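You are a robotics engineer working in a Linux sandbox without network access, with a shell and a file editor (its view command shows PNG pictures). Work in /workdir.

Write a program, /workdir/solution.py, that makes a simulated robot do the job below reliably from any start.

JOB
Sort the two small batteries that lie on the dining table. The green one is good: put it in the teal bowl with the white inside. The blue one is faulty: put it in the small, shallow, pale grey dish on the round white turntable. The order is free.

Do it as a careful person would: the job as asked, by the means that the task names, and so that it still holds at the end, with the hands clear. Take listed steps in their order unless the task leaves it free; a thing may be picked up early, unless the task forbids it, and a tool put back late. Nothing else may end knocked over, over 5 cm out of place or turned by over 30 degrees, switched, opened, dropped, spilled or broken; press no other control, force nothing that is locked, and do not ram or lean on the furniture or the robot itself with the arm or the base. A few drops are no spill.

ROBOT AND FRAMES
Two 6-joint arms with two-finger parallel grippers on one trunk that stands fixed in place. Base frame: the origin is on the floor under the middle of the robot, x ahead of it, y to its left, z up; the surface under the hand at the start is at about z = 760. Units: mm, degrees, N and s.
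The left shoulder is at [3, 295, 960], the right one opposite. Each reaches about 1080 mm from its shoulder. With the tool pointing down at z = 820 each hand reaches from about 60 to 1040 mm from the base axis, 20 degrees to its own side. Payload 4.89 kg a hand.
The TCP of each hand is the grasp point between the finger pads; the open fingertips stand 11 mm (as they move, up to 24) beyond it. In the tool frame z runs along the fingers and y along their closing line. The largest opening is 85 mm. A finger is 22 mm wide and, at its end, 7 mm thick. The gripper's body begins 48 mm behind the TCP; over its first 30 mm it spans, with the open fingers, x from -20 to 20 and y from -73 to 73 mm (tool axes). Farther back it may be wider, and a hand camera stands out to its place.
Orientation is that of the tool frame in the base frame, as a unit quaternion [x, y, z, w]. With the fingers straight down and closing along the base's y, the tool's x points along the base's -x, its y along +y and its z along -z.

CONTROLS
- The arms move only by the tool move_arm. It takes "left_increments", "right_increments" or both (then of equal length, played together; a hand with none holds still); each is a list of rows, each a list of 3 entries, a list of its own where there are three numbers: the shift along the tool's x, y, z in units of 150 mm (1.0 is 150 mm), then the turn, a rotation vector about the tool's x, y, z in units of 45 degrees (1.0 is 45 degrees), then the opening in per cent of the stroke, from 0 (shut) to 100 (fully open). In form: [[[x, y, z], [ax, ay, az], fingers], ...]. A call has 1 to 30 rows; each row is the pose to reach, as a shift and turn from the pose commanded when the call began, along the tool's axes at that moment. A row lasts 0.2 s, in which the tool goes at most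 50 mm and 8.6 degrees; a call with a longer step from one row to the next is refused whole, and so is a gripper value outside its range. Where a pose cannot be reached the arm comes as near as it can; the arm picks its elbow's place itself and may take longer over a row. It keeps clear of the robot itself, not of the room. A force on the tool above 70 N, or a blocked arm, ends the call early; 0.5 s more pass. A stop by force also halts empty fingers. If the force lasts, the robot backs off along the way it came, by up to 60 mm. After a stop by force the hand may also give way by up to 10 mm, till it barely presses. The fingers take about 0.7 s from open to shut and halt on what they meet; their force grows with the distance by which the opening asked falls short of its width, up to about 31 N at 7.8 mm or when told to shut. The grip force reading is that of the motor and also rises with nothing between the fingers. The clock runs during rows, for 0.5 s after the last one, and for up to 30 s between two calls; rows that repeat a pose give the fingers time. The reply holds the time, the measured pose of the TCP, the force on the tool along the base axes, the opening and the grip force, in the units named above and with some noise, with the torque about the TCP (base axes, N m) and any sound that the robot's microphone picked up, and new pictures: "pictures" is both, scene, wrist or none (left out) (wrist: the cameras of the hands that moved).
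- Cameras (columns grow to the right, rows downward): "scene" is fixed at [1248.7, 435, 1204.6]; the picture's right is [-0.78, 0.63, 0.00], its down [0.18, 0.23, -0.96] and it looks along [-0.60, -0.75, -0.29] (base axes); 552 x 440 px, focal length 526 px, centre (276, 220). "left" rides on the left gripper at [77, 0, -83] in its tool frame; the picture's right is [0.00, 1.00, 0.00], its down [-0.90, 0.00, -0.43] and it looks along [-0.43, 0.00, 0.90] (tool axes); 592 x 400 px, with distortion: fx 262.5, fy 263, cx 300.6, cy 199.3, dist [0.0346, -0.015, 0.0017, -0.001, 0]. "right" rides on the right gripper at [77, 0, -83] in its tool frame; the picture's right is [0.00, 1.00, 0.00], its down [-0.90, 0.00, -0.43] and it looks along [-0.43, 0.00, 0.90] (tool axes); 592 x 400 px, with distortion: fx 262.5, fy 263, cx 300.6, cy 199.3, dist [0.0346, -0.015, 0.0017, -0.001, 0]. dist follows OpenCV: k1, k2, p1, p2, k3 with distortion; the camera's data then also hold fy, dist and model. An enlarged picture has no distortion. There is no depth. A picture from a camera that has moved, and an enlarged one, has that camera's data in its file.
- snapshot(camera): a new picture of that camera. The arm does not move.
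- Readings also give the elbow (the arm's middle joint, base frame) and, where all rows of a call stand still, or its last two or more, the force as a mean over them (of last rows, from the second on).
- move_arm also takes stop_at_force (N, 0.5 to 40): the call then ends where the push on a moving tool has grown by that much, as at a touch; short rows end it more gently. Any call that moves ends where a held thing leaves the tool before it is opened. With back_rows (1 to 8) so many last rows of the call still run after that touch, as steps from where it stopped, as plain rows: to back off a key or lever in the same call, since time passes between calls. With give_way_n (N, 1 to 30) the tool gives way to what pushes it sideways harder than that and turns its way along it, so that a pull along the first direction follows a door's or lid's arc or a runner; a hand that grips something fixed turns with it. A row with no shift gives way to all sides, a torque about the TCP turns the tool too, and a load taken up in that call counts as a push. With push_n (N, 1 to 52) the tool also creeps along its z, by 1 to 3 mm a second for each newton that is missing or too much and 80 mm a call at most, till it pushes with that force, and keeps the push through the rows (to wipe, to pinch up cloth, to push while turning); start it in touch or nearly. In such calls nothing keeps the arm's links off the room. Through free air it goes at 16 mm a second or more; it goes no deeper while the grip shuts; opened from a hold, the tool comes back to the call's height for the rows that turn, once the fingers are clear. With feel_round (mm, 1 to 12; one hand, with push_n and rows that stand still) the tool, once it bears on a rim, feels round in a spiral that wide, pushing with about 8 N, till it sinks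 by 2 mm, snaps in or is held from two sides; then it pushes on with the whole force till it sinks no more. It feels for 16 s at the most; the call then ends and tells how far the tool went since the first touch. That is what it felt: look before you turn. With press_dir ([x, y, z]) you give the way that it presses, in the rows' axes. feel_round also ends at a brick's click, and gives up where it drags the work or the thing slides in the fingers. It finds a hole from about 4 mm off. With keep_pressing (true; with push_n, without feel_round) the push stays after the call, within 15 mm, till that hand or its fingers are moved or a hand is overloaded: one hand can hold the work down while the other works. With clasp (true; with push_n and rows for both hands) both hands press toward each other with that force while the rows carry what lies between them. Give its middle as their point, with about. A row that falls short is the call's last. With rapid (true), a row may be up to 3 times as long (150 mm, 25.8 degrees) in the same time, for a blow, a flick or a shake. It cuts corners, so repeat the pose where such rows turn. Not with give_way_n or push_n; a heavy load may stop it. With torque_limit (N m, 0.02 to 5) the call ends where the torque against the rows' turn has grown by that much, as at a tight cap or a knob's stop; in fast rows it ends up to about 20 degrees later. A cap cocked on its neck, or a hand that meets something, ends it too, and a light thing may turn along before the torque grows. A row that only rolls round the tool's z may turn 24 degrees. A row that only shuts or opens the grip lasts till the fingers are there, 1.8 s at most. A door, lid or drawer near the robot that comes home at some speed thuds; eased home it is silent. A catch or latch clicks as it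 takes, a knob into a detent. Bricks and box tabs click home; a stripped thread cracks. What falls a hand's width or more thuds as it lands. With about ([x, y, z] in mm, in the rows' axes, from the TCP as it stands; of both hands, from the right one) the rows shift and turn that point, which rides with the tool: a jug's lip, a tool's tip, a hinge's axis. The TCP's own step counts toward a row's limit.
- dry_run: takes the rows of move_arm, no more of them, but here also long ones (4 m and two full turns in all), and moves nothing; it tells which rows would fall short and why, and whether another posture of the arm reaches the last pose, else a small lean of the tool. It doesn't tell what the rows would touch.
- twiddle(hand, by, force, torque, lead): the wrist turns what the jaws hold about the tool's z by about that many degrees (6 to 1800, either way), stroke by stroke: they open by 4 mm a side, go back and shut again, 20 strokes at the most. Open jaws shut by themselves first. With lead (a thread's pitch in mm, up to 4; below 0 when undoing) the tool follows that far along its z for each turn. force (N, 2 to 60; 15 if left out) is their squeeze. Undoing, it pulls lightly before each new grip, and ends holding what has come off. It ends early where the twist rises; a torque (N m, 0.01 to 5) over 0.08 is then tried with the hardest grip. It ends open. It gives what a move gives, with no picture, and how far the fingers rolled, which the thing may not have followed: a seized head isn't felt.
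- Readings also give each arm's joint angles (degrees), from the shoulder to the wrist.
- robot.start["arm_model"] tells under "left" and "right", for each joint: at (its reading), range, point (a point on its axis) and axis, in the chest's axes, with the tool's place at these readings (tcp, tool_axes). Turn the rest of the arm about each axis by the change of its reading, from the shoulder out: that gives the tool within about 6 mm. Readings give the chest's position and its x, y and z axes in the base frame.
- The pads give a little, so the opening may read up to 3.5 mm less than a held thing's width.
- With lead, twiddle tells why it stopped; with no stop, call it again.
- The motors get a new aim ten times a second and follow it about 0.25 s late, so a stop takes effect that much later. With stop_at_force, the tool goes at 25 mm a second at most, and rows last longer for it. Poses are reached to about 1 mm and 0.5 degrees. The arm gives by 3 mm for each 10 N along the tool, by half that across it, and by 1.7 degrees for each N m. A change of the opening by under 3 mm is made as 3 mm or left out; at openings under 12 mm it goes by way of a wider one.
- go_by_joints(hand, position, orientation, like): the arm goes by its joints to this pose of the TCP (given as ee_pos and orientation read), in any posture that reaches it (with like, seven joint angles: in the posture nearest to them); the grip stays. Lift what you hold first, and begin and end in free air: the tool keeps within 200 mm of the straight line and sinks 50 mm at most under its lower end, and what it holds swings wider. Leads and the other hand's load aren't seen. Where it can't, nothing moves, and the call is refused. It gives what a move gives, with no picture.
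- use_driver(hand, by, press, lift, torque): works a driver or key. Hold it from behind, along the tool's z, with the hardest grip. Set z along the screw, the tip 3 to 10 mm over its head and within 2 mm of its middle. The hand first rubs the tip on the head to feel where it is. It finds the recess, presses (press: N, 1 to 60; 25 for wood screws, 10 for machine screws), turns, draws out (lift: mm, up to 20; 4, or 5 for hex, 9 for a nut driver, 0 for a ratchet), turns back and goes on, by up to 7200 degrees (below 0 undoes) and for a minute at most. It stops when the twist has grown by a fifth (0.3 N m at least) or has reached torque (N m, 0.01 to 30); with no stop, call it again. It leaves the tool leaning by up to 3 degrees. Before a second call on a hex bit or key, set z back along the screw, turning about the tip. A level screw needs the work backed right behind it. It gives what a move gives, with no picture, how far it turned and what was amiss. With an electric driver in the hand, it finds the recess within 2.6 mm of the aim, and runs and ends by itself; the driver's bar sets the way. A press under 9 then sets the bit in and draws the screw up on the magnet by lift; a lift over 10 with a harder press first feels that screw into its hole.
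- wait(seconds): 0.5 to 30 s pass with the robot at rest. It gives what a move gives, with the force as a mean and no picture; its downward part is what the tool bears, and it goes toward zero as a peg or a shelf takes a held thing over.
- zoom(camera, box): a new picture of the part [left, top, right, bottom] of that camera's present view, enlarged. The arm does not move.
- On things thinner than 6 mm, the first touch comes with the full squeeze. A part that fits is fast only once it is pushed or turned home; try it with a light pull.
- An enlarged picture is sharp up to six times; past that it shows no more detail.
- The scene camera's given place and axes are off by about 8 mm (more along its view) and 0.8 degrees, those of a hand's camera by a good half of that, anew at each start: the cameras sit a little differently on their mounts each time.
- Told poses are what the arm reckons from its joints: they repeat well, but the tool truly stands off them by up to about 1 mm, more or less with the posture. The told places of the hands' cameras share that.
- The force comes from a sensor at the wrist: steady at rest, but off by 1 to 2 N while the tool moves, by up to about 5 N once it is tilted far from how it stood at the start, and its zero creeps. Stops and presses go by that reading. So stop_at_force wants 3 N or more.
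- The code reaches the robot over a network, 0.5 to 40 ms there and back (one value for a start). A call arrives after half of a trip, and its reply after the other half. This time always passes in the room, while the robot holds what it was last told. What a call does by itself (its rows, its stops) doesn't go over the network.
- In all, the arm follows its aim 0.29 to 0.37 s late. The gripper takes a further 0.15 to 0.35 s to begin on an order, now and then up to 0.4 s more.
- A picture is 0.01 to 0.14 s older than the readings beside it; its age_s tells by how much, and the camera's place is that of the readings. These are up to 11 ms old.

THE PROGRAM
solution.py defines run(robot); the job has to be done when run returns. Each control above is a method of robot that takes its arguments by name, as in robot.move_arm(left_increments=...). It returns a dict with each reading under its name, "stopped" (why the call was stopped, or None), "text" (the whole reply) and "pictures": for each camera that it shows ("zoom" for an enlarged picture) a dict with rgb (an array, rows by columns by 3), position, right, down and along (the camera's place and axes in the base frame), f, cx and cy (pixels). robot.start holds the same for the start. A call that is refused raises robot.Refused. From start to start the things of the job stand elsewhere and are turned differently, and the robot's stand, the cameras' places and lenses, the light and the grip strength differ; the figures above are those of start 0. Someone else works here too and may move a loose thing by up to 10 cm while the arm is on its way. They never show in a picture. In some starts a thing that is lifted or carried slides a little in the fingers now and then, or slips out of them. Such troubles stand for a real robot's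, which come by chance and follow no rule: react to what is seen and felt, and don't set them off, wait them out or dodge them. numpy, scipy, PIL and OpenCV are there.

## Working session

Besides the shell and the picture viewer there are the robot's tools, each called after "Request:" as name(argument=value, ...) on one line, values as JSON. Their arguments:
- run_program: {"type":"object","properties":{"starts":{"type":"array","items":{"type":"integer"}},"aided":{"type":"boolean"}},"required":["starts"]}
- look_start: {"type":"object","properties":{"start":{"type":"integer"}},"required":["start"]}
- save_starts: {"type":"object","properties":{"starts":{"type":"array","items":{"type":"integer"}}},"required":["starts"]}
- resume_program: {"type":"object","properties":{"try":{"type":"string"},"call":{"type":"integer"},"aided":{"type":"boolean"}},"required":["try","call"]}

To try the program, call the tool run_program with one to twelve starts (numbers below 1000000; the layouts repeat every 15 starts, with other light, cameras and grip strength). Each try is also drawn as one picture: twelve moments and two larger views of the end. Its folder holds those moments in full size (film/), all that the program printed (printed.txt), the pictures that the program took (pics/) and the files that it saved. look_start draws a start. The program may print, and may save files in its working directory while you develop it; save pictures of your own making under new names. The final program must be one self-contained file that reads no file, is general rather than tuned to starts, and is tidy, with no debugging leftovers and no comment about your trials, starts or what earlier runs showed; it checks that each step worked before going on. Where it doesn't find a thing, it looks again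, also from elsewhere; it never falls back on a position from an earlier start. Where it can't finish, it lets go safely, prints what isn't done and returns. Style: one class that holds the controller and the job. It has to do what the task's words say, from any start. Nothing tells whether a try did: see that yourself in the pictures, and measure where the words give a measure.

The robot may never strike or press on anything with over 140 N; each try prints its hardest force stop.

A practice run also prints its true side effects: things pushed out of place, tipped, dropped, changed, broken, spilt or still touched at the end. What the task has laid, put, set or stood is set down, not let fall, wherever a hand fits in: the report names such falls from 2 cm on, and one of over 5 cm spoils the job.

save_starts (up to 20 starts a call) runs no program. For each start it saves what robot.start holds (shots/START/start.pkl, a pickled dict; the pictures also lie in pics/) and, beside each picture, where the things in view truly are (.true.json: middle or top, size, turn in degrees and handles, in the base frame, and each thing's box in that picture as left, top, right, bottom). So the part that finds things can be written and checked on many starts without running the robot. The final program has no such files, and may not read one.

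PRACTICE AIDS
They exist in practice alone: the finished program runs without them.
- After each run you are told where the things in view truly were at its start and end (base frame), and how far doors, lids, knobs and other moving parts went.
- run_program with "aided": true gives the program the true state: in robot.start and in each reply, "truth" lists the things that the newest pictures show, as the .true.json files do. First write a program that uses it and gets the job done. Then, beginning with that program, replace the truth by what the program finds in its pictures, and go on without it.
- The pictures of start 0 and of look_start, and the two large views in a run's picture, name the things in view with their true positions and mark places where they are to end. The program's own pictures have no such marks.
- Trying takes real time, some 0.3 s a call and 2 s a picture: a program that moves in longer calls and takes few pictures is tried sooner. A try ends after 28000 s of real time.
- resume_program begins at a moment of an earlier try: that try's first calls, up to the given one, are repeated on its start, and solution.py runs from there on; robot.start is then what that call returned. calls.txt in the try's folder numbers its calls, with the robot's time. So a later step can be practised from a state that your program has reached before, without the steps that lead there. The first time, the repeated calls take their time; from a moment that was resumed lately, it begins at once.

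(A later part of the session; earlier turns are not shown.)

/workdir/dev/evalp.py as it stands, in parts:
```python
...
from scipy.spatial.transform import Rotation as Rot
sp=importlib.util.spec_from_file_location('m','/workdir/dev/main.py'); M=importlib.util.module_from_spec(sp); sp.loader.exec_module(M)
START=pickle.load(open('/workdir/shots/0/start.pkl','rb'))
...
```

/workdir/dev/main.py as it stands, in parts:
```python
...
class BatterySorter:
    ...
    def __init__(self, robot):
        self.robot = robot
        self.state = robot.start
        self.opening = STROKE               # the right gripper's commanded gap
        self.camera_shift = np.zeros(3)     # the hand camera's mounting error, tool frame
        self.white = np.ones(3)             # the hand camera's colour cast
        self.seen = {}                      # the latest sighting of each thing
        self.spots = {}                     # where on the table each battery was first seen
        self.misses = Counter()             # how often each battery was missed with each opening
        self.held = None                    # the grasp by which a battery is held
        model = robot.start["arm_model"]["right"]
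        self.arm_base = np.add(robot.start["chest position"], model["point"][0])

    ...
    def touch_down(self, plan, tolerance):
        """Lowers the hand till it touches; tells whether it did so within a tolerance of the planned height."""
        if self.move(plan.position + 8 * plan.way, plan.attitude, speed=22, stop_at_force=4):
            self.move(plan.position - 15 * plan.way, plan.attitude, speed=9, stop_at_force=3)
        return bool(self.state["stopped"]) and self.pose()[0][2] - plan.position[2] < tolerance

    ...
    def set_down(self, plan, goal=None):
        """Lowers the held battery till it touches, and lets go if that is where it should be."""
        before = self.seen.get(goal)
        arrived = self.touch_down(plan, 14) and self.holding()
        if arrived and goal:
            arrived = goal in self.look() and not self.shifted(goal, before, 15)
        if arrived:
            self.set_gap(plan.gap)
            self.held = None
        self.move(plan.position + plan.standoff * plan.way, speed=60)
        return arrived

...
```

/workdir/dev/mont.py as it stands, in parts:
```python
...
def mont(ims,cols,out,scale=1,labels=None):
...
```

```bash
cd /workdir && python - <<'EOF'
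import re,glob
import numpy as np
d=[]
for f in sorted(glob.glob('runs/0*/trace.txt')):
    plan=None; last=None
    for l in open(f):
        if l.startswith('    plan (['):
            plan=float(re.match(r'    plan \(\[.*?, .*?, (.*?)\]',l)[1])
        elif 'set_down.touch_down' in l and ('stopped' in l or 'TOUCH' in l) and '_stage' not in l and 'left the tool' not in l:
            z=float(re.search(r'\[.*?, .*?, (.*?)\]',l)[1]); d.append((z-plan,f[5:17],plan))
a=np.array([x[0] for x in d]); print(len(a),np.percentile(a,[0,5,50,95,100]).round(1)); print(sorted(d)[-6:]); print(sorted(d)[:3])
EOF
python - <<'EOF'
p='/workdir/dev/main.py'
s=open(p).read()
s=s.replace("""> 3.5:
            self.held = None
""","""> 3.5:
            print("The fingers are empty: the battery was missed or has slipped out.")
            self.held = None
""")
s=s.replace("self.touch_down(plan, 14) and","self.touch_down(plan, 14 if goal else 30) and")
open(p,'w').write(s)
EOF
diff /workdir/dev/main_pre_tidy.py /workdir/dev/main.py
```

```text
159 [-3.4 -0.5  2.1  6.5  8.4]
[(7.100000000000023, '012_start210', 823.0), (7.2999999999999545, '008_start139', 823.0), (7.2999999999999545, '009_start150', 823.0), (7.7999999999999545, '009_start152', 823.0), (7.899999999999977, '010_start166', 823.0), (8.399999999999977, '006_start103', 827.0)]
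[(-3.3999999999999773, '010_start176', 785.0), (-2.1000000000000227, '007_start131', 785.0), (-0.8999999999999773, '006_start106', 789.0)]
37a38
> MAX_PICKS = 10                  # for one battery in one round of the job
152a154
>             print("The fingers are empty: the battery was missed or has slipped out.")
288d289
<         self.dbg = score, best
343c344
<         greyer = self.sample(view, view.chroma, centre - cap).mean() - self.sample(view, view.chroma, centre + cap).mean()
---
>         greyer = np.mean(self.sample(view, view.chroma, centre - cap) - self.sample(view, view.chroma, centre + cap))
510c511
<         arrived = self.touch_down(plan, 14) and self.holding()
---
>         arrived = self.touch_down(plan, 14 if goal else 30) and self.holding()
545c546
<         for _ in range(8):
---
>         for _ in range(MAX_PICKS):
```

```bash
cd /workdir && cp dev/main.py solution.py && python -c "import solution" && grep -n -i -E "truth|open\(|pickle|dbg|start [0-9]|trial" solution.py; md5sum solution.py
```

```text
bdd41f7854d9c68bc72105fd1c33b7f0  solution.py
```

Request:
run_program(starts=[1005,1006,1007,1008,1009,1010,1011,1012,1013,1014,1015,1016])

```text
start 1005: the program ran to its end; ended at 116 s after 85 calls; force stops 0; side effects: none; picture: runs/013_start1005/film.png
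truly, at the start (base frame, mm): rechargeable battery middle [742.0, -105.0, 767.0], turned -45.0 degrees; bowl middle [601.0, -318.0, 791.0], turned -45.0 degrees; rechargeable battery middle [471.0, -180.0, 767.0], turned -160.0 degrees; trinket dish middle [998.0, -256.0, 810.0], turned -115.0 degrees
truly, at the end (base frame, mm): rechargeable battery middle [602.0, -318.0, 771.0], turned 11.0 degrees; bowl middle [601.0, -318.0, 791.0], turned -45.0 degrees; rechargeable battery middle [997.0, -257.0, 805.0], turned -171.0 degrees; trinket dish middle [998.0, -256.0, 810.0], turned -115.0 degrees; glass teapot lid middle [976.0, -480.0, 862.0], turned -45.0 degrees; pepper shaker middle [969.0, -146.0, 821.0], turned 45.0 degrees; glass teapot middle [975.0, -493.0, 807.0], turned 85.0 degrees
truly, parts that move: lazy susan turntable turns from 0 (shut) to 360 (open) degrees: -70 at the start, -70 to -70 on the way, -70 at the end
Done: the blue battery is in the dish.
Done: the green battery is in the bowl.

start 1006: the program ran to its end; ended at 123 s after 90 calls; force stops 0; side effects: none; picture: runs/013_start1006/film.png
truly, at the start (base frame, mm): rechargeable battery middle [742.0, -176.0, 767.0], turned -45.0 degrees; bowl middle [601.0, -389.0, 791.0], turned -45.0 degrees; rechargeable battery middle [531.0, -267.0, 767.0], turned 136.0 degrees; trinket dish middle [998.0, -327.0, 810.0], turned -115.0 degrees
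truly, at the end (base frame, mm): rechargeable battery middle [599.0, -388.0, 771.0], turned 4.0 degrees; bowl middle [601.0, -389.0, 791.0], turned -45.0 degrees; rechargeable battery middle [997.0, -326.0, 805.0], turned -175.0 degrees; trinket dish middle [998.0, -326.0, 810.0], turned -115.0 degrees; glass teapot lid middle [976.0, -551.0, 862.0], turned -45.0 degrees; pepper shaker middle [969.0, -216.0, 821.0], turned 45.0 degrees
truly, parts that move: lazy susan turntable turns from 0 (shut) to 360 (open) degrees: -70 at the start, -70.2 to -70 on the way, -70.2 at the end
Done: the blue battery is in the dish.
Done: the green battery is in the bowl.

start 1007: the program ran to its end; ended at 125 s after 87 calls; force stops 0; side effects: none; picture: runs/013_start1007/film.png
truly, at the start (base frame, mm): rechargeable battery middle [742.0, -105.0, 767.0], turned -45.0 degrees; bowl middle [601.0, -318.0, 791.0], turned -45.0 degrees; rechargeable battery middle [628.0, -194.0, 767.0], turned 154.0 degrees; trinket dish middle [998.0, -256.0, 810.0], turned -115.0 degrees
truly, at the end (base frame, mm): rechargeable battery middle [603.0, -319.0, 771.0], turned 11.0 degrees; bowl middle [601.0, -318.0, 791.0], turned -45.0 degrees; rechargeable battery middle [997.0, -257.0, 805.0], turned -170.0 degrees; trinket dish middle [998.0, -256.0, 810.0], turned -115.0 degrees; glass teapot lid middle [976.0, -480.0, 862.0], turned -45.0 degrees; pepper shaker middle [969.0, -145.0, 821.0], turned 45.0 degrees; glass teapot middle [975.0, -493.0, 807.0], turned 85.0 degrees
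truly, parts that move: lazy susan turntable turns from 0 (shut) to 360 (open) degrees: -70 at the start, -70.1 to -70 on the way, -70 at the end
The fingers are empty: the battery was missed or has slipped out.
Done: the blue battery is in the dish.
Done: the green battery is in the bowl.

start 1008: the program ran to its end; ended at 121 s after 87 calls; force stops 0; side effects: none; picture: runs/013_start1008/film.png
truly, at the start (base frame, mm): rechargeable battery middle [742.0, -105.0, 767.0], turned -45.0 degrees; bowl middle [601.0, -318.0, 791.0], turned -45.0 degrees; rechargeable battery middle [575.0, -137.0, 767.0], turned -64.0 degrees; trinket dish middle [998.0, -256.0, 810.0], turned -115.0 degrees
truly, at the end (base frame, mm): rechargeable battery middle [600.0, -321.0, 771.0], turned 11.0 degrees; bowl middle [601.0, -318.0, 791.0], turned -45.0 degrees; rechargeable battery middle [997.0, -261.0, 805.0], turned -171.0 degrees; trinket dish middle [998.0, -256.0, 810.0], turned -115.0 degrees; glass teapot lid middle [976.0, -480.0, 862.0], turned -45.0 degrees; pepper shaker middle [969.0, -145.0, 821.0], turned 45.0 degrees; glass teapot middle [975.0, -493.0, 807.0], turned 85.0 degrees
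truly, parts that move: lazy susan turntable turns from 0 (shut) to 360 (open) degrees: -70 at the start, -70.1 to -70 on the way, -70.1 at the end
The fingers are empty: the battery was missed or has slipped out.
Done: the blue battery is in the dish.
Done: the green battery is in the bowl.

start 1009: the program ran to its end; ended at 130 s after 100 calls; force stops 0; side effects: none; picture: runs/013_start1009/film.png
truly, at the start (base frame, mm): rechargeable battery middle [777.0, -70.0, 767.0], turned -45.0 degrees; bowl middle [637.0, -283.0, 791.0], turned -45.0 degrees; rechargeable battery middle [662.0, -116.0, 767.0], turned -140.0 degrees; trinket dish middle [1033.0, -221.0, 810.0], turned -115.0 degrees
truly, at the end (base frame, mm): rechargeable battery middle [635.0, -283.0, 771.0], turned 14.0 degrees; bowl middle [637.0, -283.0, 791.0], turned -45.0 degrees; rechargeable battery middle [1033.0, -221.0, 805.0], turned -169.0 degrees; trinket dish middle [1033.0, -221.0, 810.0], turned -115.0 degrees; glass teapot lid middle [1011.0, -445.0, 862.0], turned -45.0 degrees; pepper shaker middle [1004.0, -110.0, 821.0], turned 45.0 degrees; glass teapot middle [1010.0, -457.0, 807.0], turned 85.0 degrees
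truly, parts that move: lazy susan turntable turns from 0 (shut) to 360 (open) degrees: -70 at the start, -70 to -69.9 on the way, -69.9 at the end
The fingers are empty: the battery was missed or has slipped out.
Done: the blue battery is in the dish.
Done: the green battery is in the bowl.

start 1010: the program ran to its end; ended at 126 s after 89 calls; force stops 0; side effects: none; picture: runs/013_start1010/film.png
truly, at the start (base frame, mm): rechargeable battery middle [742.0, -105.0, 767.0], turned -45.0 degrees; bowl middle [601.0, -318.0, 791.0], turned -45.0 degrees; rechargeable battery middle [475.0, -197.0, 767.0], turned -17.0 degrees; trinket dish middle [998.0, -256.0, 810.0], turned -115.0 degrees
truly, at the end (base frame, mm): rechargeable battery middle [602.0, -318.0, 771.0], turned 10.0 degrees; bowl middle [601.0, -318.0, 791.0], turned -45.0 degrees; rechargeable battery middle [1000.0, -260.0, 805.0], turned 11.0 degrees; trinket dish middle [998.0, -256.0, 810.0], turned -115.0 degrees; glass teapot lid middle [976.0, -480.0, 862.0], turned -45.0 degrees; pepper shaker middle [969.0, -146.0, 821.0], turned 45.0 degrees; glass teapot middle [975.0, -493.0, 807.0], turned 85.0 degrees
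truly, parts that move: lazy susan turntable turns from 0 (shut) to 360 (open) degrees: -70 at the start, -70 to -69.9 on the way, -69.9 at the end
Done: the blue battery is in the dish.
Done: the green battery is in the bowl.

start 1011: the program ran to its end; ended at 105 s after 76 calls; force stops 0; side effects: none; picture: runs/013_start1011/film.png
truly, at the start (base frame, mm): rechargeable battery middle [777.0, -70.0, 767.0], turned -45.0 degrees; bowl middle [636.0, -283.0, 791.0], turned -45.0 degrees; rechargeable battery middle [521.0, -62.0, 767.0], turned 117.0 degrees; trinket dish middle [1033.0, -221.0, 810.0], turned -115.0 degrees
truly, at the end (base frame, mm): rechargeable battery middle [635.0, -284.0, 771.0], turned 14.0 degrees; bowl middle [636.0, -283.0, 791.0], turned -45.0 degrees; rechargeable battery middle [1035.0, -222.0, 805.0], turned 12.0 degrees; trinket dish middle [1033.0, -221.0, 810.0], turned -115.0 degrees; glass teapot lid middle [1011.0, -445.0, 862.0], turned -45.0 degrees; pepper shaker middle [1004.0, -111.0, 821.0], turned 45.0 degrees
truly, parts that move: lazy susan turntable turns from 0 (shut) to 360 (open) degrees: -70 at the start, -70 to -69.8 on the way, -69.8 at the end
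Done: the blue battery is in the dish.
Done: the green battery is in the bowl.

start 1012: the program ran to its end; ended at 101 s after 73 calls; force stops 0; side effects: none; picture: runs/013_start1012/film.png
truly, at the start (base frame, mm): rechargeable battery middle [742.0, -105.0, 767.0], turned -45.0 degrees; bowl middle [601.0, -318.0, 791.0], turned -45.0 degrees; rechargeable battery middle [575.0, -173.0, 767.0], turned 148.0 degrees; trinket dish middle [998.0, -256.0, 810.0], turned -115.0 degrees
truly, at the end (base frame, mm): rechargeable battery middle [601.0, -320.0, 771.0], turned 11.0 degrees; bowl middle [601.0, -318.0, 791.0], turned -45.0 degrees; rechargeable battery middle [997.0, -255.0, 805.0], turned -170.0 degrees; trinket dish middle [997.0, -256.0, 810.0], turned -115.0 degrees; glass teapot lid middle [976.0, -480.0, 862.0], turned -45.0 degrees; pepper shaker middle [969.0, -145.0, 821.0], turned 45.0 degrees; glass teapot middle [975.0, -493.0, 807.0], turned 85.0 degrees
truly, parts that move: lazy susan turntable turns from 0 (shut) to 360 (open) degrees: -70 at the start, -70.2 to -70 on the way, -70.2 at the end
Done: the blue battery is in the dish.
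Done: the green battery is in the bowl.

start 1013: the program ran to its end; ended at 122 s after 84 calls; force stops 0; side effects: none; picture: runs/013_start1013/film.png
truly, at the start (base frame, mm): rechargeable battery middle [742.0, -105.0, 767.0], turned -45.0 degrees; bowl middle [601.0, -318.0, 791.0], turned -45.0 degrees; rechargeable battery middle [532.0, -175.0, 767.0], turned 31.0 degrees; trinket dish middle [998.0, -256.0, 810.0], turned -115.0 degrees
truly, at the end (base frame, mm): rechargeable battery middle [600.0, -317.0, 771.0], turned 11.0 degrees; bowl middle [601.0, -318.0, 791.0], turned -45.0 degrees; rechargeable battery middle [998.0, -258.0, 805.0], turned 10.0 degrees; trinket dish middle [998.0, -256.0, 810.0], turned -115.0 degrees; glass teapot lid middle [976.0, -480.0, 862.0], turned -45.0 degrees; pepper shaker middle [969.0, -145.0, 821.0], turned 45.0 degrees
truly, parts that move: lazy susan turntable turns from 0 (shut) to 360 (open) degrees: -70 at the start, -70.1 to -70 on the way, -70.1 at the end
Done: the blue battery is in the dish.
Done: the green battery is in the bowl.

start 1014: the program ran to its end; ended at 181 s after 129 calls; force stops 0; side effects: none; picture: runs/013_start1014/film.png
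truly, at the start (base frame, mm): rechargeable battery middle [742.0, -105.0, 767.0], turned -45.0 degrees; bowl middle [601.0, -318.0, 791.0], turned -45.0 degrees; rechargeable battery middle [524.0, -210.0, 767.0], turned -173.0 degrees; trinket dish middle [998.0, -256.0, 810.0], turned -115.0 degrees
truly, at the end (base frame, mm): rechargeable battery middle [599.0, -320.0, 771.0], turned 11.0 degrees; bowl middle [601.0, -318.0, 791.0], turned -45.0 degrees; rechargeable battery middle [998.0, -259.0, 805.0], turned -170.0 degrees; trinket dish middle [997.0, -256.0, 810.0], turned -115.0 degrees; glass teapot lid middle [976.0, -480.0, 862.0], turned -45.0 degrees; pepper shaker middle [969.0, -145.0, 821.0], turned 45.0 degrees
truly, parts that move: lazy susan turntable turns from 0 (shut) to 360 (open) degrees: -70 at the start, -70.1 to -70 on the way, -70.1 at the end
The fingers are empty: the battery was missed or has slipped out.
Done: the blue battery is in the dish.
Done: the green battery is in the bowl.

start 1015: the program ran to its end; ended at 117 s after 82 calls; force stops 0; side effects: none; picture: runs/013_start1015/film.png
truly, at the start (base frame, mm): rechargeable battery middle [777.0, -70.0, 767.0], turned -45.0 degrees; bowl middle [637.0, -283.0, 791.0], turned -45.0 degrees; rechargeable battery middle [572.0, -170.0, 767.0], turned -19.0 degrees; trinket dish middle [1033.0, -221.0, 810.0], turned -115.0 degrees
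truly, at the end (base frame, mm): rechargeable battery middle [636.0, -284.0, 771.0], turned 13.0 degrees; bowl middle [637.0, -283.0, 791.0], turned -45.0 degrees; rechargeable battery middle [1034.0, -225.0, 805.0], turned 11.0 degrees; trinket dish middle [1033.0, -221.0, 810.0], turned -115.0 degrees; glass teapot lid middle [1011.0, -445.0, 862.0], turned -45.0 degrees; pepper shaker middle [1004.0, -110.0, 821.0], turned 45.0 degrees
truly, parts that move: lazy susan turntable turns from 0 (shut) to 360 (open) degrees: -70 at the start, -70 to -69.9 on the way, -69.9 at the end
Done: the blue battery is in the dish.
Done: the green battery is in the bowl.

start 1016: the program ran to its end; ended at 141 s after 104 calls; force stops 0; side effects: none; picture: runs/013_start1016/film.png
truly, at the start (base frame, mm): rechargeable battery middle [742.0, -105.0, 767.0], turned -45.0 degrees; bowl middle [601.0, -318.0, 791.0], turned -45.0 degrees; rechargeable battery middle [515.0, -92.0, 767.0], turned 85.0 degrees; trinket dish middle [998.0, -256.0, 810.0], turned -115.0 degrees
truly, at the end (base frame, mm): rechargeable battery middle [601.0, -320.0, 771.0], turned 11.0 degrees; bowl middle [601.0, -318.0, 791.0], turned -45.0 degrees; rechargeable battery middle [999.0, -260.0, 805.0], turned 9.0 degrees; trinket dish middle [998.0, -257.0, 810.0], turned -115.0 degrees; glass teapot lid middle [976.0, -480.0, 862.0], turned -45.0 degrees; pepper shaker middle [969.0, -146.0, 821.0], turned 45.0 degrees; glass teapot middle [975.0, -493.0, 807.0], turned 85.0 degrees
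truly, parts that move: lazy susan turntable turns from 0 (shut) to 360 (open) degrees: -70 at the start, -70 to -69.7 on the way, -69.7 at the end
The fingers are empty: the battery was missed or has slipped out.
Done: the blue battery is in the dish.
Done: the green battery is in the bowl.
```

```bash
cd /workdir && md5sum solution.py dev/main.py && ls runs/013_start1014/pics | tr '\n' ' ' && ls runs/013_start1014/film | tr '\n' ' ' && cat dev/mont.py
```

```text
bdd41f7854d9c68bc72105fd1c33b7f0  solution.py
bdd41f7854d9c68bc72105fd1c33b7f0  dev/main.py
000_left.json 000_left.png 000_right.json 000_right.png 000_scene.json 000_scene.png 005_right.json 005_right.png 006_right.json 006_right.png 008_right.json 008_right.png 017_right.json 017_right.png 023_right.json 023_right.png 028_right.json 028_right.png 037_right.json 037_right.png 044_right.json 044_right.png 060_right.json 060_right.png 070_right.json 070_right.png 076_right.json 076_right.png 083_right.json 083_right.png 092_right.json 092_right.png 098_right.json 098_right.png 107_right.json 107_right.png 111_right.json 111_right.png 117_right.json 117_right.png 120_right.json 120_right.png 125_right.json 125_right.png 131_right.json 131_right.png 140_right.json 140_right.png 144_right.json 144_right.png 150_right.json 150_right.png 152_right.json 152_right.png 155_right.json 155_right.png 00_0s.png 01_12s.png 02_33s.png 03_44s.png 04_64s.png 05_76s.png 06_92s.png 07_105s.png 08_127s.png 09_143s.png 10_169s.png 11_181s.png import sys,cv2,numpy as np
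def mont(ims,cols,out,scale=1,labels=None):
    h=max(i.shape[0] for i in ims); w=max(i.shape[1] for i in ims)
    T=[]
    for k,i in enumerate(ims):
        if i.ndim==2: i=np.dstack([i]*3)
        i=np.ascontiguousarray(np.pad(i,((0,h-i.shape[0]),(0,w-i.shape[1]),(0,0))))
        if scale!=1: i=cv2.resize(i,None,fx=scale,fy=scale,interpolation=cv2.INTER_AREA if scale<1 else cv2.INTER_CUBIC)
        if labels: cv2.putText(i,str(labels[k]),(3,14),0,0.45,(255,0,0),1,cv2.LINE_AA)
        T.append(i)
    while len(T)%cols: T.append(np.zeros_like(T[0]))
    cv2.imwrite(out,np.vstack([np.hstack(T[k:k+cols]) for k in range(0,len(T),cols)])[:,:,::-1])
if __name__=='__main__':
    fs=sys.argv[4:]
    mont([cv2.imread(f)[:,:,::-1] for f in fs],int(sys.argv[2]),sys.argv[1],float(sys.argv[3]),[f.split('/')[-1] for f in fs])
```

View /workdir/runs/013_start1014/film.png

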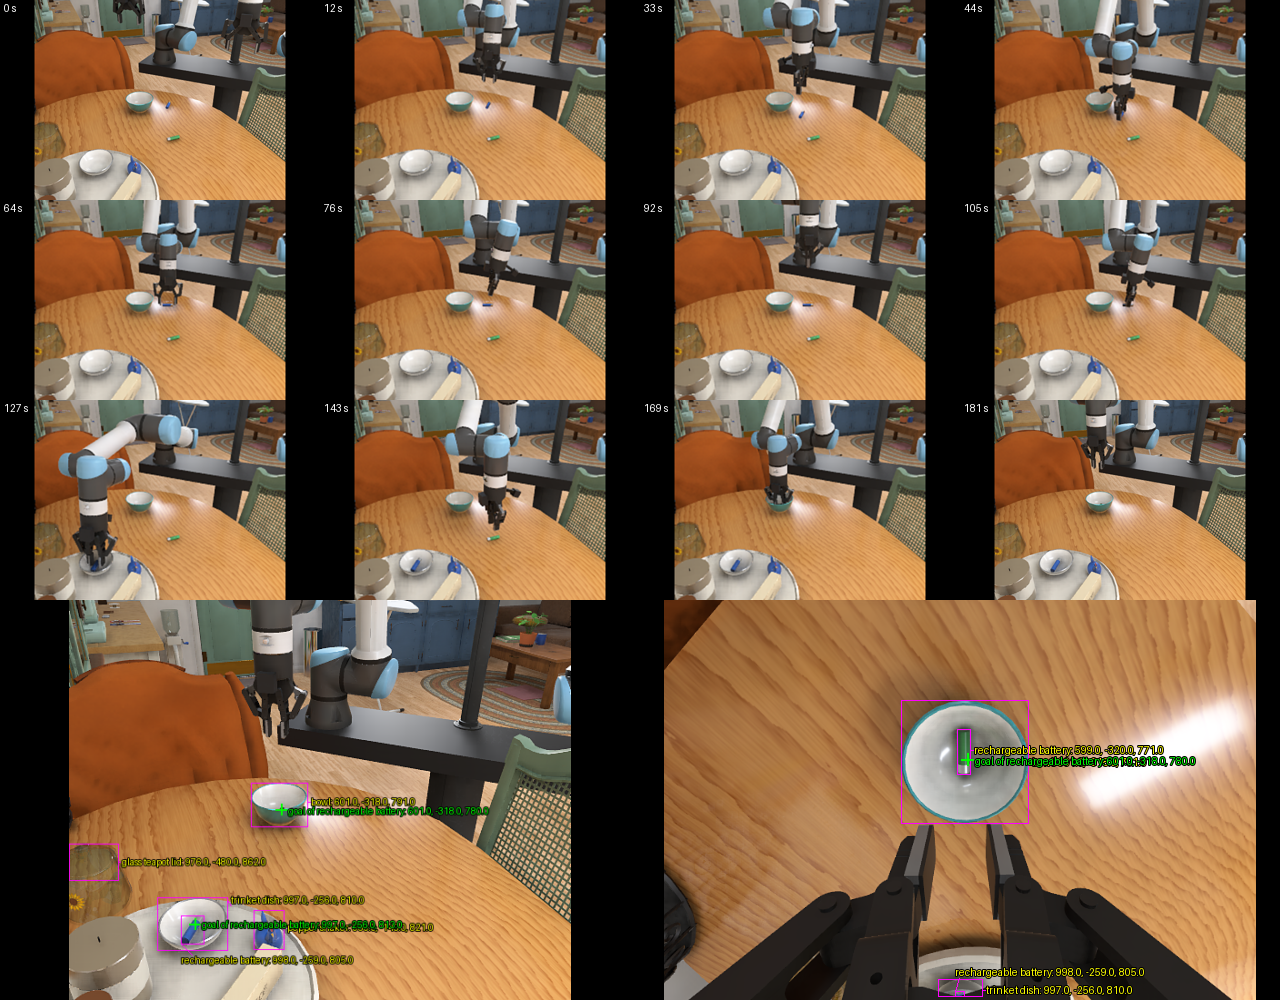

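```bash
cd /workdir && P=runs/013_start1014/pics; python dev/mont.py m1014.png 4 0.54 $P/008_right.png $P/017_right.png $P/023_right.png $P/028_right.png $P/037_right.png $P/044_right.png $P/060_right.png $P/070_right.png $P/076_right.png $P/083_right.png $P/092_right.png $P/098_right.png
cat > dev/ends.py <<'EOF'
import sys,glob,cv2
sys.path.insert(0,'dev')
from mont import mont
ims=[];lab=[]
for d in sorted(glob.glob(sys.argv[1])):
    for f in sorted(glob.glob(d+'/pics/*_right.png'))[-2:]:
        ims.append(cv2.imread(f)[20:240,190:410,::-1]); lab.append(d.split('start')[1])
mont(ims,6,sys.argv[2],0.95,lab)
EOF
python dev/ends.py 'runs/013*' ends013.png; sed -n 50,85p runs/013_start1014/calls.txt | grep -v dry | tr '\n' ';'
```

```text
50 68.6 s snapshot;56 72.8 s move_arm;57 75.9 s move_arm;58 75.9 s snapshot;59 77.5 s move_arm;60 81.2 s move_arm;61 83.1 s move_arm;62 84.1 s move_arm;63 84.1 s snapshot;64 86.2 s move_arm;65 87.2 s move_arm;66 89.1 s move_arm;67 92.5 s move_arm;68 92.5 s snapshot;74 96.4 s move_arm;75 99.4 s move_arm;76 99.4 s snapshot;77 101.0 s move_arm;78 104.7 s move_arm;79 106.5 s move_arm;80 107.6 s move_arm;81 107.6 s snapshot;82 109.6 s move_arm;83 111.7 s move_arm;85 113.3 s move_arm;
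```

View /workdir/m1014.png

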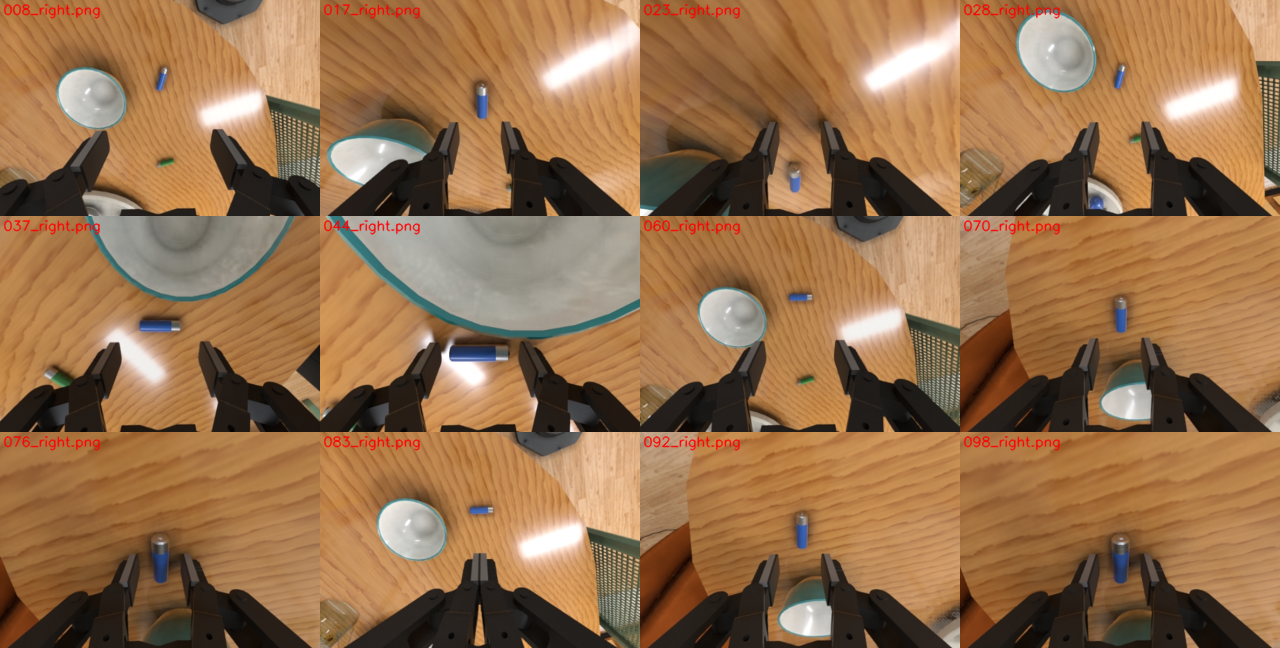

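View /workdir/ends013.png

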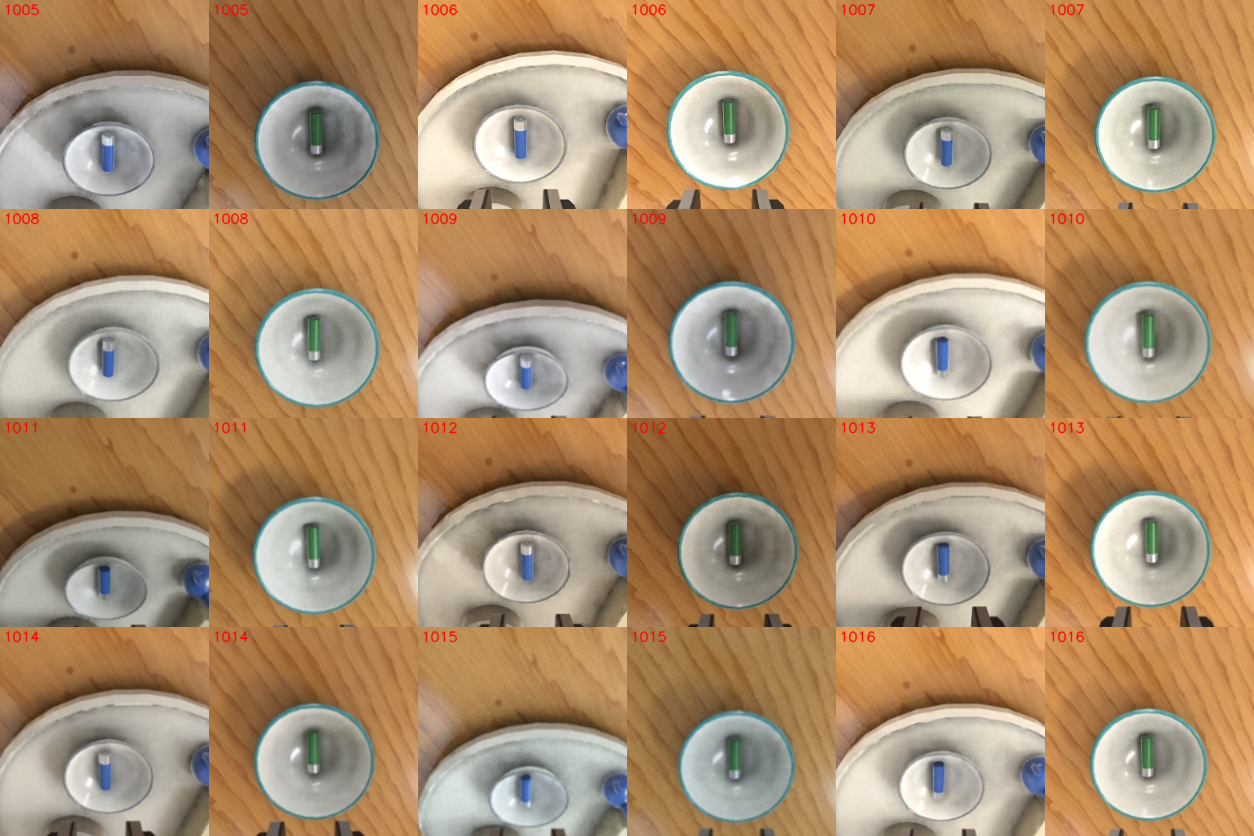

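Request:
run_program(starts=[1017,1018,1019,20417,31808,44444,57021,68930,123457,250001,478214,900013])

```text
start 1017: the program ran to its end; ended at 253 s after 226 calls; force stops 0; side effects: none; picture: runs/014_start1017/film.png
truly, at the start (base frame, mm): rechargeable battery middle [777.0, -70.0, 767.0], turned -45.0 degrees; bowl middle [636.0, -283.0, 791.0], turned -45.0 degrees; rechargeable battery middle [573.0, -197.0, 767.0], turned 134.0 degrees; trinket dish middle [1033.0, -221.0, 810.0], turned -115.0 degrees; glass teapot lid middle [1011.0, -445.0, 862.0], turned -45.0 degrees; glass teapot middle [1010.0, -458.0, 807.0], turned 85.0 degrees
truly, at the end (base frame, mm): rechargeable battery middle [636.0, -283.0, 771.0], turned 13.0 degrees; bowl middle [636.0, -283.0, 791.0], turned -45.0 degrees; rechargeable battery middle [1033.0, -220.0, 805.0], turned -169.0 degrees; trinket dish middle [1033.0, -221.0, 810.0], turned -115.0 degrees; glass teapot lid middle [1011.0, -445.0, 862.0], turned -45.0 degrees; pepper shaker middle [1005.0, -110.0, 821.0], turned 45.0 degrees; glass teapot middle [1010.0, -458.0, 807.0], turned 85.0 degrees
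truly, parts that move: lazy susan turntable turns from 0 (shut) to 360 (open) degrees: -70 at the start, -70.1 to -69.9 on the way, -70.1 at the end
Done: the blue battery is in the dish.
Done: the green battery is in the bowl.

start 1018: the program ran to its end; ended at 98 s after 68 calls; force stops 0; side effects: none; picture: runs/014_start1018/film.png
truly, at the start (base frame, mm): rechargeable battery middle [742.0, -105.0, 767.0], turned -45.0 degrees; bowl middle [601.0, -318.0, 791.0], turned -45.0 degrees; rechargeable battery middle [526.0, -199.0, 767.0], turned 153.0 degrees; trinket dish middle [998.0, -256.0, 810.0], turned -115.0 degrees
truly, at the end (base frame, mm): rechargeable battery middle [600.0, -318.0, 771.0], turned 11.0 degrees; bowl middle [601.0, -318.0, 791.0], turned -45.0 degrees; rechargeable battery middle [997.0, -258.0, 805.0], turned -170.0 degrees; trinket dish middle [998.0, -256.0, 810.0], turned -115.0 degrees; glass teapot lid middle [976.0, -480.0, 862.0], turned -45.0 degrees; pepper shaker middle [969.0, -146.0, 821.0], turned 45.0 degrees
truly, parts that move: lazy susan turntable turns from 0 (shut) to 360 (open) degrees: -70 at the start, -70 to -70 on the way, -70 at the end
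Done: the blue battery is in the dish.
Done: the green battery is in the bowl.

start 1019: the program ran to its end; ended at 125 s after 90 calls; force stops 0; side effects: none; picture: runs/014_start1019/film.png
truly, at the start (base frame, mm): rechargeable battery middle [742.0, -105.0, 767.0], turned -45.0 degrees; bowl middle [601.0, -318.0, 791.0], turned -45.0 degrees; rechargeable battery middle [542.0, -182.0, 767.0], turned -65.0 degrees; trinket dish middle [998.0, -256.0, 810.0], turned -115.0 degrees; glass teapot lid middle [976.0, -480.0, 862.0], turned -45.0 degrees
truly, at the end (base frame, mm): rechargeable battery middle [600.0, -319.0, 771.0], turned 11.0 degrees; bowl middle [601.0, -318.0, 791.0], turned -45.0 degrees; rechargeable battery middle [998.0, -260.0, 805.0], turned -170.0 degrees; trinket dish middle [998.0, -256.0, 810.0], turned -115.0 degrees; glass teapot lid middle [976.0, -480.0, 862.0], turned -45.0 degrees; pepper shaker middle [969.0, -146.0, 821.0], turned 45.0 degrees; glass teapot middle [975.0, -493.0, 807.0], turned 85.0 degrees
truly, parts that move: lazy susan turntable turns from 0 (shut) to 360 (open) degrees: -70 at the start, -70 to -69.9 on the way, -69.9 at the end
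The fingers are empty: the battery was missed or has slipped out.
Done: the blue battery is in the dish.
Done: the green battery is in the bowl.

start 20417: the program ran to its end; ended at 117 s after 87 calls; force stops 0; side effects: none; picture: runs/014_start20417/film.png
truly, at the start (base frame, mm): rechargeable battery middle [742.0, -106.0, 767.0], turned -45.0 degrees; bowl middle [601.0, -318.0, 791.0], turned -45.0 degrees; rechargeable battery middle [628.0, -194.0, 767.0], turned 154.0 degrees; trinket dish middle [998.0, -256.0, 810.0], turned -115.0 degrees
truly, at the end (base frame, mm): rechargeable battery middle [567.0, -392.0, 771.0], turned 3.0 degrees; bowl middle [569.0, -391.0, 791.0], turned -46.0 degrees; rechargeable battery middle [997.0, -259.0, 805.0], turned -170.0 degrees; trinket dish middle [997.0, -256.0, 810.0], turned -115.0 degrees; glass teapot lid middle [976.0, -481.0, 862.0], turned -45.0 degrees
truly, parts that move: lazy susan turntable turns from 0 (shut) to 360 (open) degrees: -70 at the start, -70.4 to -70 on the way, -70.4 at the end
The fingers are empty: the battery was missed or has slipped out.
Done: the blue battery is in the dish.
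Done: the green battery is in the bowl.

start 31808: the program ran to its end; ended at 116 s after 85 calls; force stops 0; side effects: none; picture: runs/014_start31808/film.png
truly, at the start (base frame, mm): rechargeable battery middle [742.0, -106.0, 767.0], turned -45.0 degrees; bowl middle [601.0, -318.0, 791.0], turned -45.0 degrees; rechargeable battery middle [532.0, -175.0, 767.0], turned 31.0 degrees; trinket dish middle [998.0, -256.0, 810.0], turned -115.0 degrees
truly, at the end (base frame, mm): rechargeable battery middle [602.0, -318.0, 771.0], turned 11.0 degrees; bowl middle [601.0, -318.0, 791.0], turned -45.0 degrees; rechargeable battery middle [997.0, -258.0, 805.0], turned 10.0 degrees; trinket dish middle [998.0, -257.0, 810.0], turned -115.0 degrees; glass teapot lid middle [976.0, -481.0, 862.0], turned -45.0 degrees; pepper shaker middle [969.0, -146.0, 821.0], turned 45.0 degrees; glass teapot middle [975.0, -493.0, 807.0], turned 85.0 degrees
truly, parts that move: lazy susan turntable turns from 0 (shut) to 360 (open) degrees: -70 at the start, -70 to -69.9 on the way, -69.9 at the end
Done: the blue battery is in the dish.
Done: the green battery is in the bowl.

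start 44444: the program ran to its end; ended at 130 s after 89 calls; force stops 0; side effects: none; picture: runs/014_start44444/film.png
truly, at the start (base frame, mm): rechargeable battery middle [742.0, -105.0, 767.0], turned -45.0 degrees; bowl middle [601.0, -318.0, 791.0], turned -45.0 degrees; rechargeable battery middle [542.0, -182.0, 767.0], turned -65.0 degrees; trinket dish middle [998.0, -256.0, 810.0], turned -115.0 degrees
truly, at the end (base frame, mm): rechargeable battery middle [601.0, -317.0, 771.0], turned 11.0 degrees; bowl middle [601.0, -318.0, 791.0], turned -45.0 degrees; rechargeable battery middle [997.0, -260.0, 805.0], turned -170.0 degrees; trinket dish middle [997.0, -256.0, 810.0], turned -115.0 degrees; glass teapot lid middle [976.0, -480.0, 862.0], turned -45.0 degrees; pepper shaker middle [969.0, -145.0, 821.0], turned 45.0 degrees; glass teapot middle [975.0, -493.0, 807.0], turned 85.0 degrees
truly, parts that move: lazy susan turntable turns from 0 (shut) to 360 (open) degrees: -70 at the start, -70.2 to -70 on the way, -70.2 at the end
The fingers are empty: the battery was missed or has slipped out.
Done: the blue battery is in the dish.
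Done: the green battery is in the bowl.

start 57021: the program ran to its end; ended at 128 s after 95 calls; force stops 0; side effects: none; picture: runs/014_start57021/film.png
truly, at the start (base frame, mm): rechargeable battery middle [777.0, -70.0, 767.0], turned -45.0 degrees; bowl middle [637.0, -283.0, 791.0], turned -45.0 degrees; rechargeable battery middle [521.0, -62.0, 767.0], turned 117.0 degrees; trinket dish middle [1033.0, -221.0, 810.0], turned -115.0 degrees
truly, at the end (base frame, mm): rechargeable battery middle [635.0, -281.0, 771.0], turned 13.0 degrees; bowl middle [637.0, -283.0, 791.0], turned -45.0 degrees; rechargeable battery middle [1034.0, -220.0, 805.0], turned 11.0 degrees; trinket dish middle [1034.0, -221.0, 810.0], turned -115.0 degrees; glass teapot lid middle [1011.0, -445.0, 862.0], turned -45.0 degrees; pepper shaker middle [1004.0, -111.0, 821.0], turned 45.0 degrees
truly, parts that move: lazy susan turntable turns from 0 (shut) to 360 (open) degrees: -70 at the start, -70 to -69.7 on the way, -69.7 at the end
The fingers are empty: the battery was missed or has slipped out.
Done: the blue battery is in the dish.
Done: the green battery is in the bowl.

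start 68930: the program ran to its end; ended at 126 s after 88 calls; force stops 0; side effects: none; picture: runs/014_start68930/film.png
truly, at the start (base frame, mm): rechargeable battery middle [742.0, -105.0, 767.0], turned -45.0 degrees; bowl middle [601.0, -318.0, 791.0], turned -45.0 degrees; rechargeable battery middle [475.0, -197.0, 767.0], turned -17.0 degrees; trinket dish middle [998.0, -256.0, 810.0], turned -115.0 degrees; glass teapot lid middle [976.0, -480.0, 862.0], turned -45.0 degrees
truly, at the end (base frame, mm): rechargeable battery middle [600.0, -319.0, 771.0], turned 10.0 degrees; bowl middle [601.0, -318.0, 791.0], turned -45.0 degrees; rechargeable battery middle [999.0, -258.0, 805.0], turned 10.0 degrees; trinket dish middle [998.0, -256.0, 810.0], turned -115.0 degrees; glass teapot lid middle [976.0, -480.0, 862.0], turned -45.0 degrees; pepper shaker middle [969.0, -145.0, 821.0], turned 45.0 degrees
truly, parts that move: lazy susan turntable turns from 0 (shut) to 360 (open) degrees: -70 at the start, -70.2 to -70 on the way, -70.1 at the end
Done: the blue battery is in the dish.
Done: the green battery is in the bowl.

start 123457: the program ran to its end; ended at 103 s after 72 calls; force stops 0; side effects: none; picture: runs/014_start123457/film.png
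truly, at the start (base frame, mm): rechargeable battery middle [742.0, -105.0, 767.0], turned -45.0 degrees; bowl middle [601.0, -318.0, 791.0], turned -45.0 degrees; rechargeable battery middle [575.0, -173.0, 767.0], turned 148.0 degrees; trinket dish middle [998.0, -256.0, 810.0], turned -115.0 degrees; glass teapot lid middle [976.0, -480.0, 862.0], turned -45.0 degrees; glass teapot middle [975.0, -493.0, 807.0], turned 85.0 degrees
truly, at the end (base frame, mm): rechargeable battery middle [601.0, -318.0, 771.0], turned 11.0 degrees; bowl middle [601.0, -318.0, 791.0], turned -45.0 degrees; rechargeable battery middle [997.0, -256.0, 805.0], turned -171.0 degrees; trinket dish middle [998.0, -256.0, 810.0], turned -115.0 degrees; glass teapot lid middle [976.0, -480.0, 862.0], turned -45.0 degrees; pepper shaker middle [969.0, -145.0, 821.0], turned 45.0 degrees
truly, parts that move: lazy susan turntable turns from 0 (shut) to 360 (open) degrees: -70 at the start, -70 to -70 on the way, -70 at the end
Done: the blue battery is in the dish.
Done: the green battery is in the bowl.

start 250001: the program ran to its end; ended at 117 s after 85 calls; force stops 0; side effects: none; picture: runs/014_start250001/film.png
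truly, at the start (base frame, mm): rechargeable battery middle [742.0, -105.0, 767.0], turned -45.0 degrees; bowl middle [601.0, -318.0, 791.0], turned -45.0 degrees; rechargeable battery middle [515.0, -92.0, 767.0], turned 85.0 degrees; trinket dish middle [998.0, -256.0, 810.0], turned -115.0 degrees
truly, at the end (base frame, mm): rechargeable battery middle [601.0, -320.0, 771.0], turned 11.0 degrees; bowl middle [601.0, -318.0, 791.0], turned -45.0 degrees; rechargeable battery middle [998.0, -258.0, 805.0], turned 10.0 degrees; trinket dish middle [998.0, -256.0, 810.0], turned -115.0 degrees; glass teapot lid middle [976.0, -480.0, 862.0], turned -45.0 degrees; pepper shaker middle [969.0, -146.0, 821.0], turned 45.0 degrees
truly, parts that move: lazy susan turntable turns from 0 (shut) to 360 (open) degrees: -70 at the start, -70 to -70 on the way, -70 at the end
Done: the blue battery is in the dish.
Done: the green battery is in the bowl.

start 478214: the program ran to its end; ended at 104 s after 72 calls; force stops 0; side effects: none; picture: runs/014_start478214/film.png
truly, at the start (base frame, mm): rechargeable battery middle [742.0, -105.0, 767.0], turned -45.0 degrees; bowl middle [601.0, -318.0, 791.0], turned -45.0 degrees; rechargeable battery middle [542.0, -182.0, 767.0], turned -65.0 degrees; trinket dish middle [998.0, -256.0, 810.0], turned -115.0 degrees; glass teapot lid middle [976.0, -480.0, 862.0], turned -45.0 degrees
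truly, at the end (base frame, mm): rechargeable battery middle [601.0, -317.0, 771.0], turned 11.0 degrees; bowl middle [601.0, -318.0, 791.0], turned -45.0 degrees; rechargeable battery middle [997.0, -257.0, 805.0], turned -170.0 degrees; trinket dish middle [997.0, -256.0, 810.0], turned -115.0 degrees; glass teapot lid middle [976.0, -480.0, 862.0], turned -45.0 degrees; pepper shaker middle [969.0, -145.0, 821.0], turned 45.0 degrees
truly, parts that move: lazy susan turntable turns from 0 (shut) to 360 (open) degrees: -70 at the start, -70.2 to -70 on the way, -70.2 at the end
Done: the blue battery is in the dish.
Done: the green battery is in the bowl.

start 900013: the program ran to its end; ended at 117 s after 85 calls; force stops 0; side effects: none; picture: runs/014_start900013/film.png
truly, at the start (base frame, mm): rechargeable battery middle [742.0, -105.0, 767.0], turned -45.0 degrees; bowl middle [601.0, -318.0, 791.0], turned -45.0 degrees; rechargeable battery middle [526.0, -199.0, 767.0], turned 153.0 degrees; trinket dish middle [998.0, -256.0, 810.0], turned -115.0 degrees
truly, at the end (base frame, mm): rechargeable battery middle [602.0, -318.0, 771.0], turned 10.0 degrees; bowl middle [601.0, -318.0, 791.0], turned -45.0 degrees; rechargeable battery middle [997.0, -260.0, 805.0], turned -170.0 degrees; trinket dish middle [998.0, -256.0, 810.0], turned -115.0 degrees; glass teapot lid middle [976.0, -480.0, 862.0], turned -45.0 degrees; pepper shaker middle [969.0, -146.0, 821.0], turned 45.0 degrees
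truly, parts that move: lazy susan turntable turns from 0 (shut) to 360 (open) degrees: -70 at the start, -70 to -70 on the way, -70 at the end
Done: the blue battery is in the dish.
Done: the green battery is in the bowl.
```

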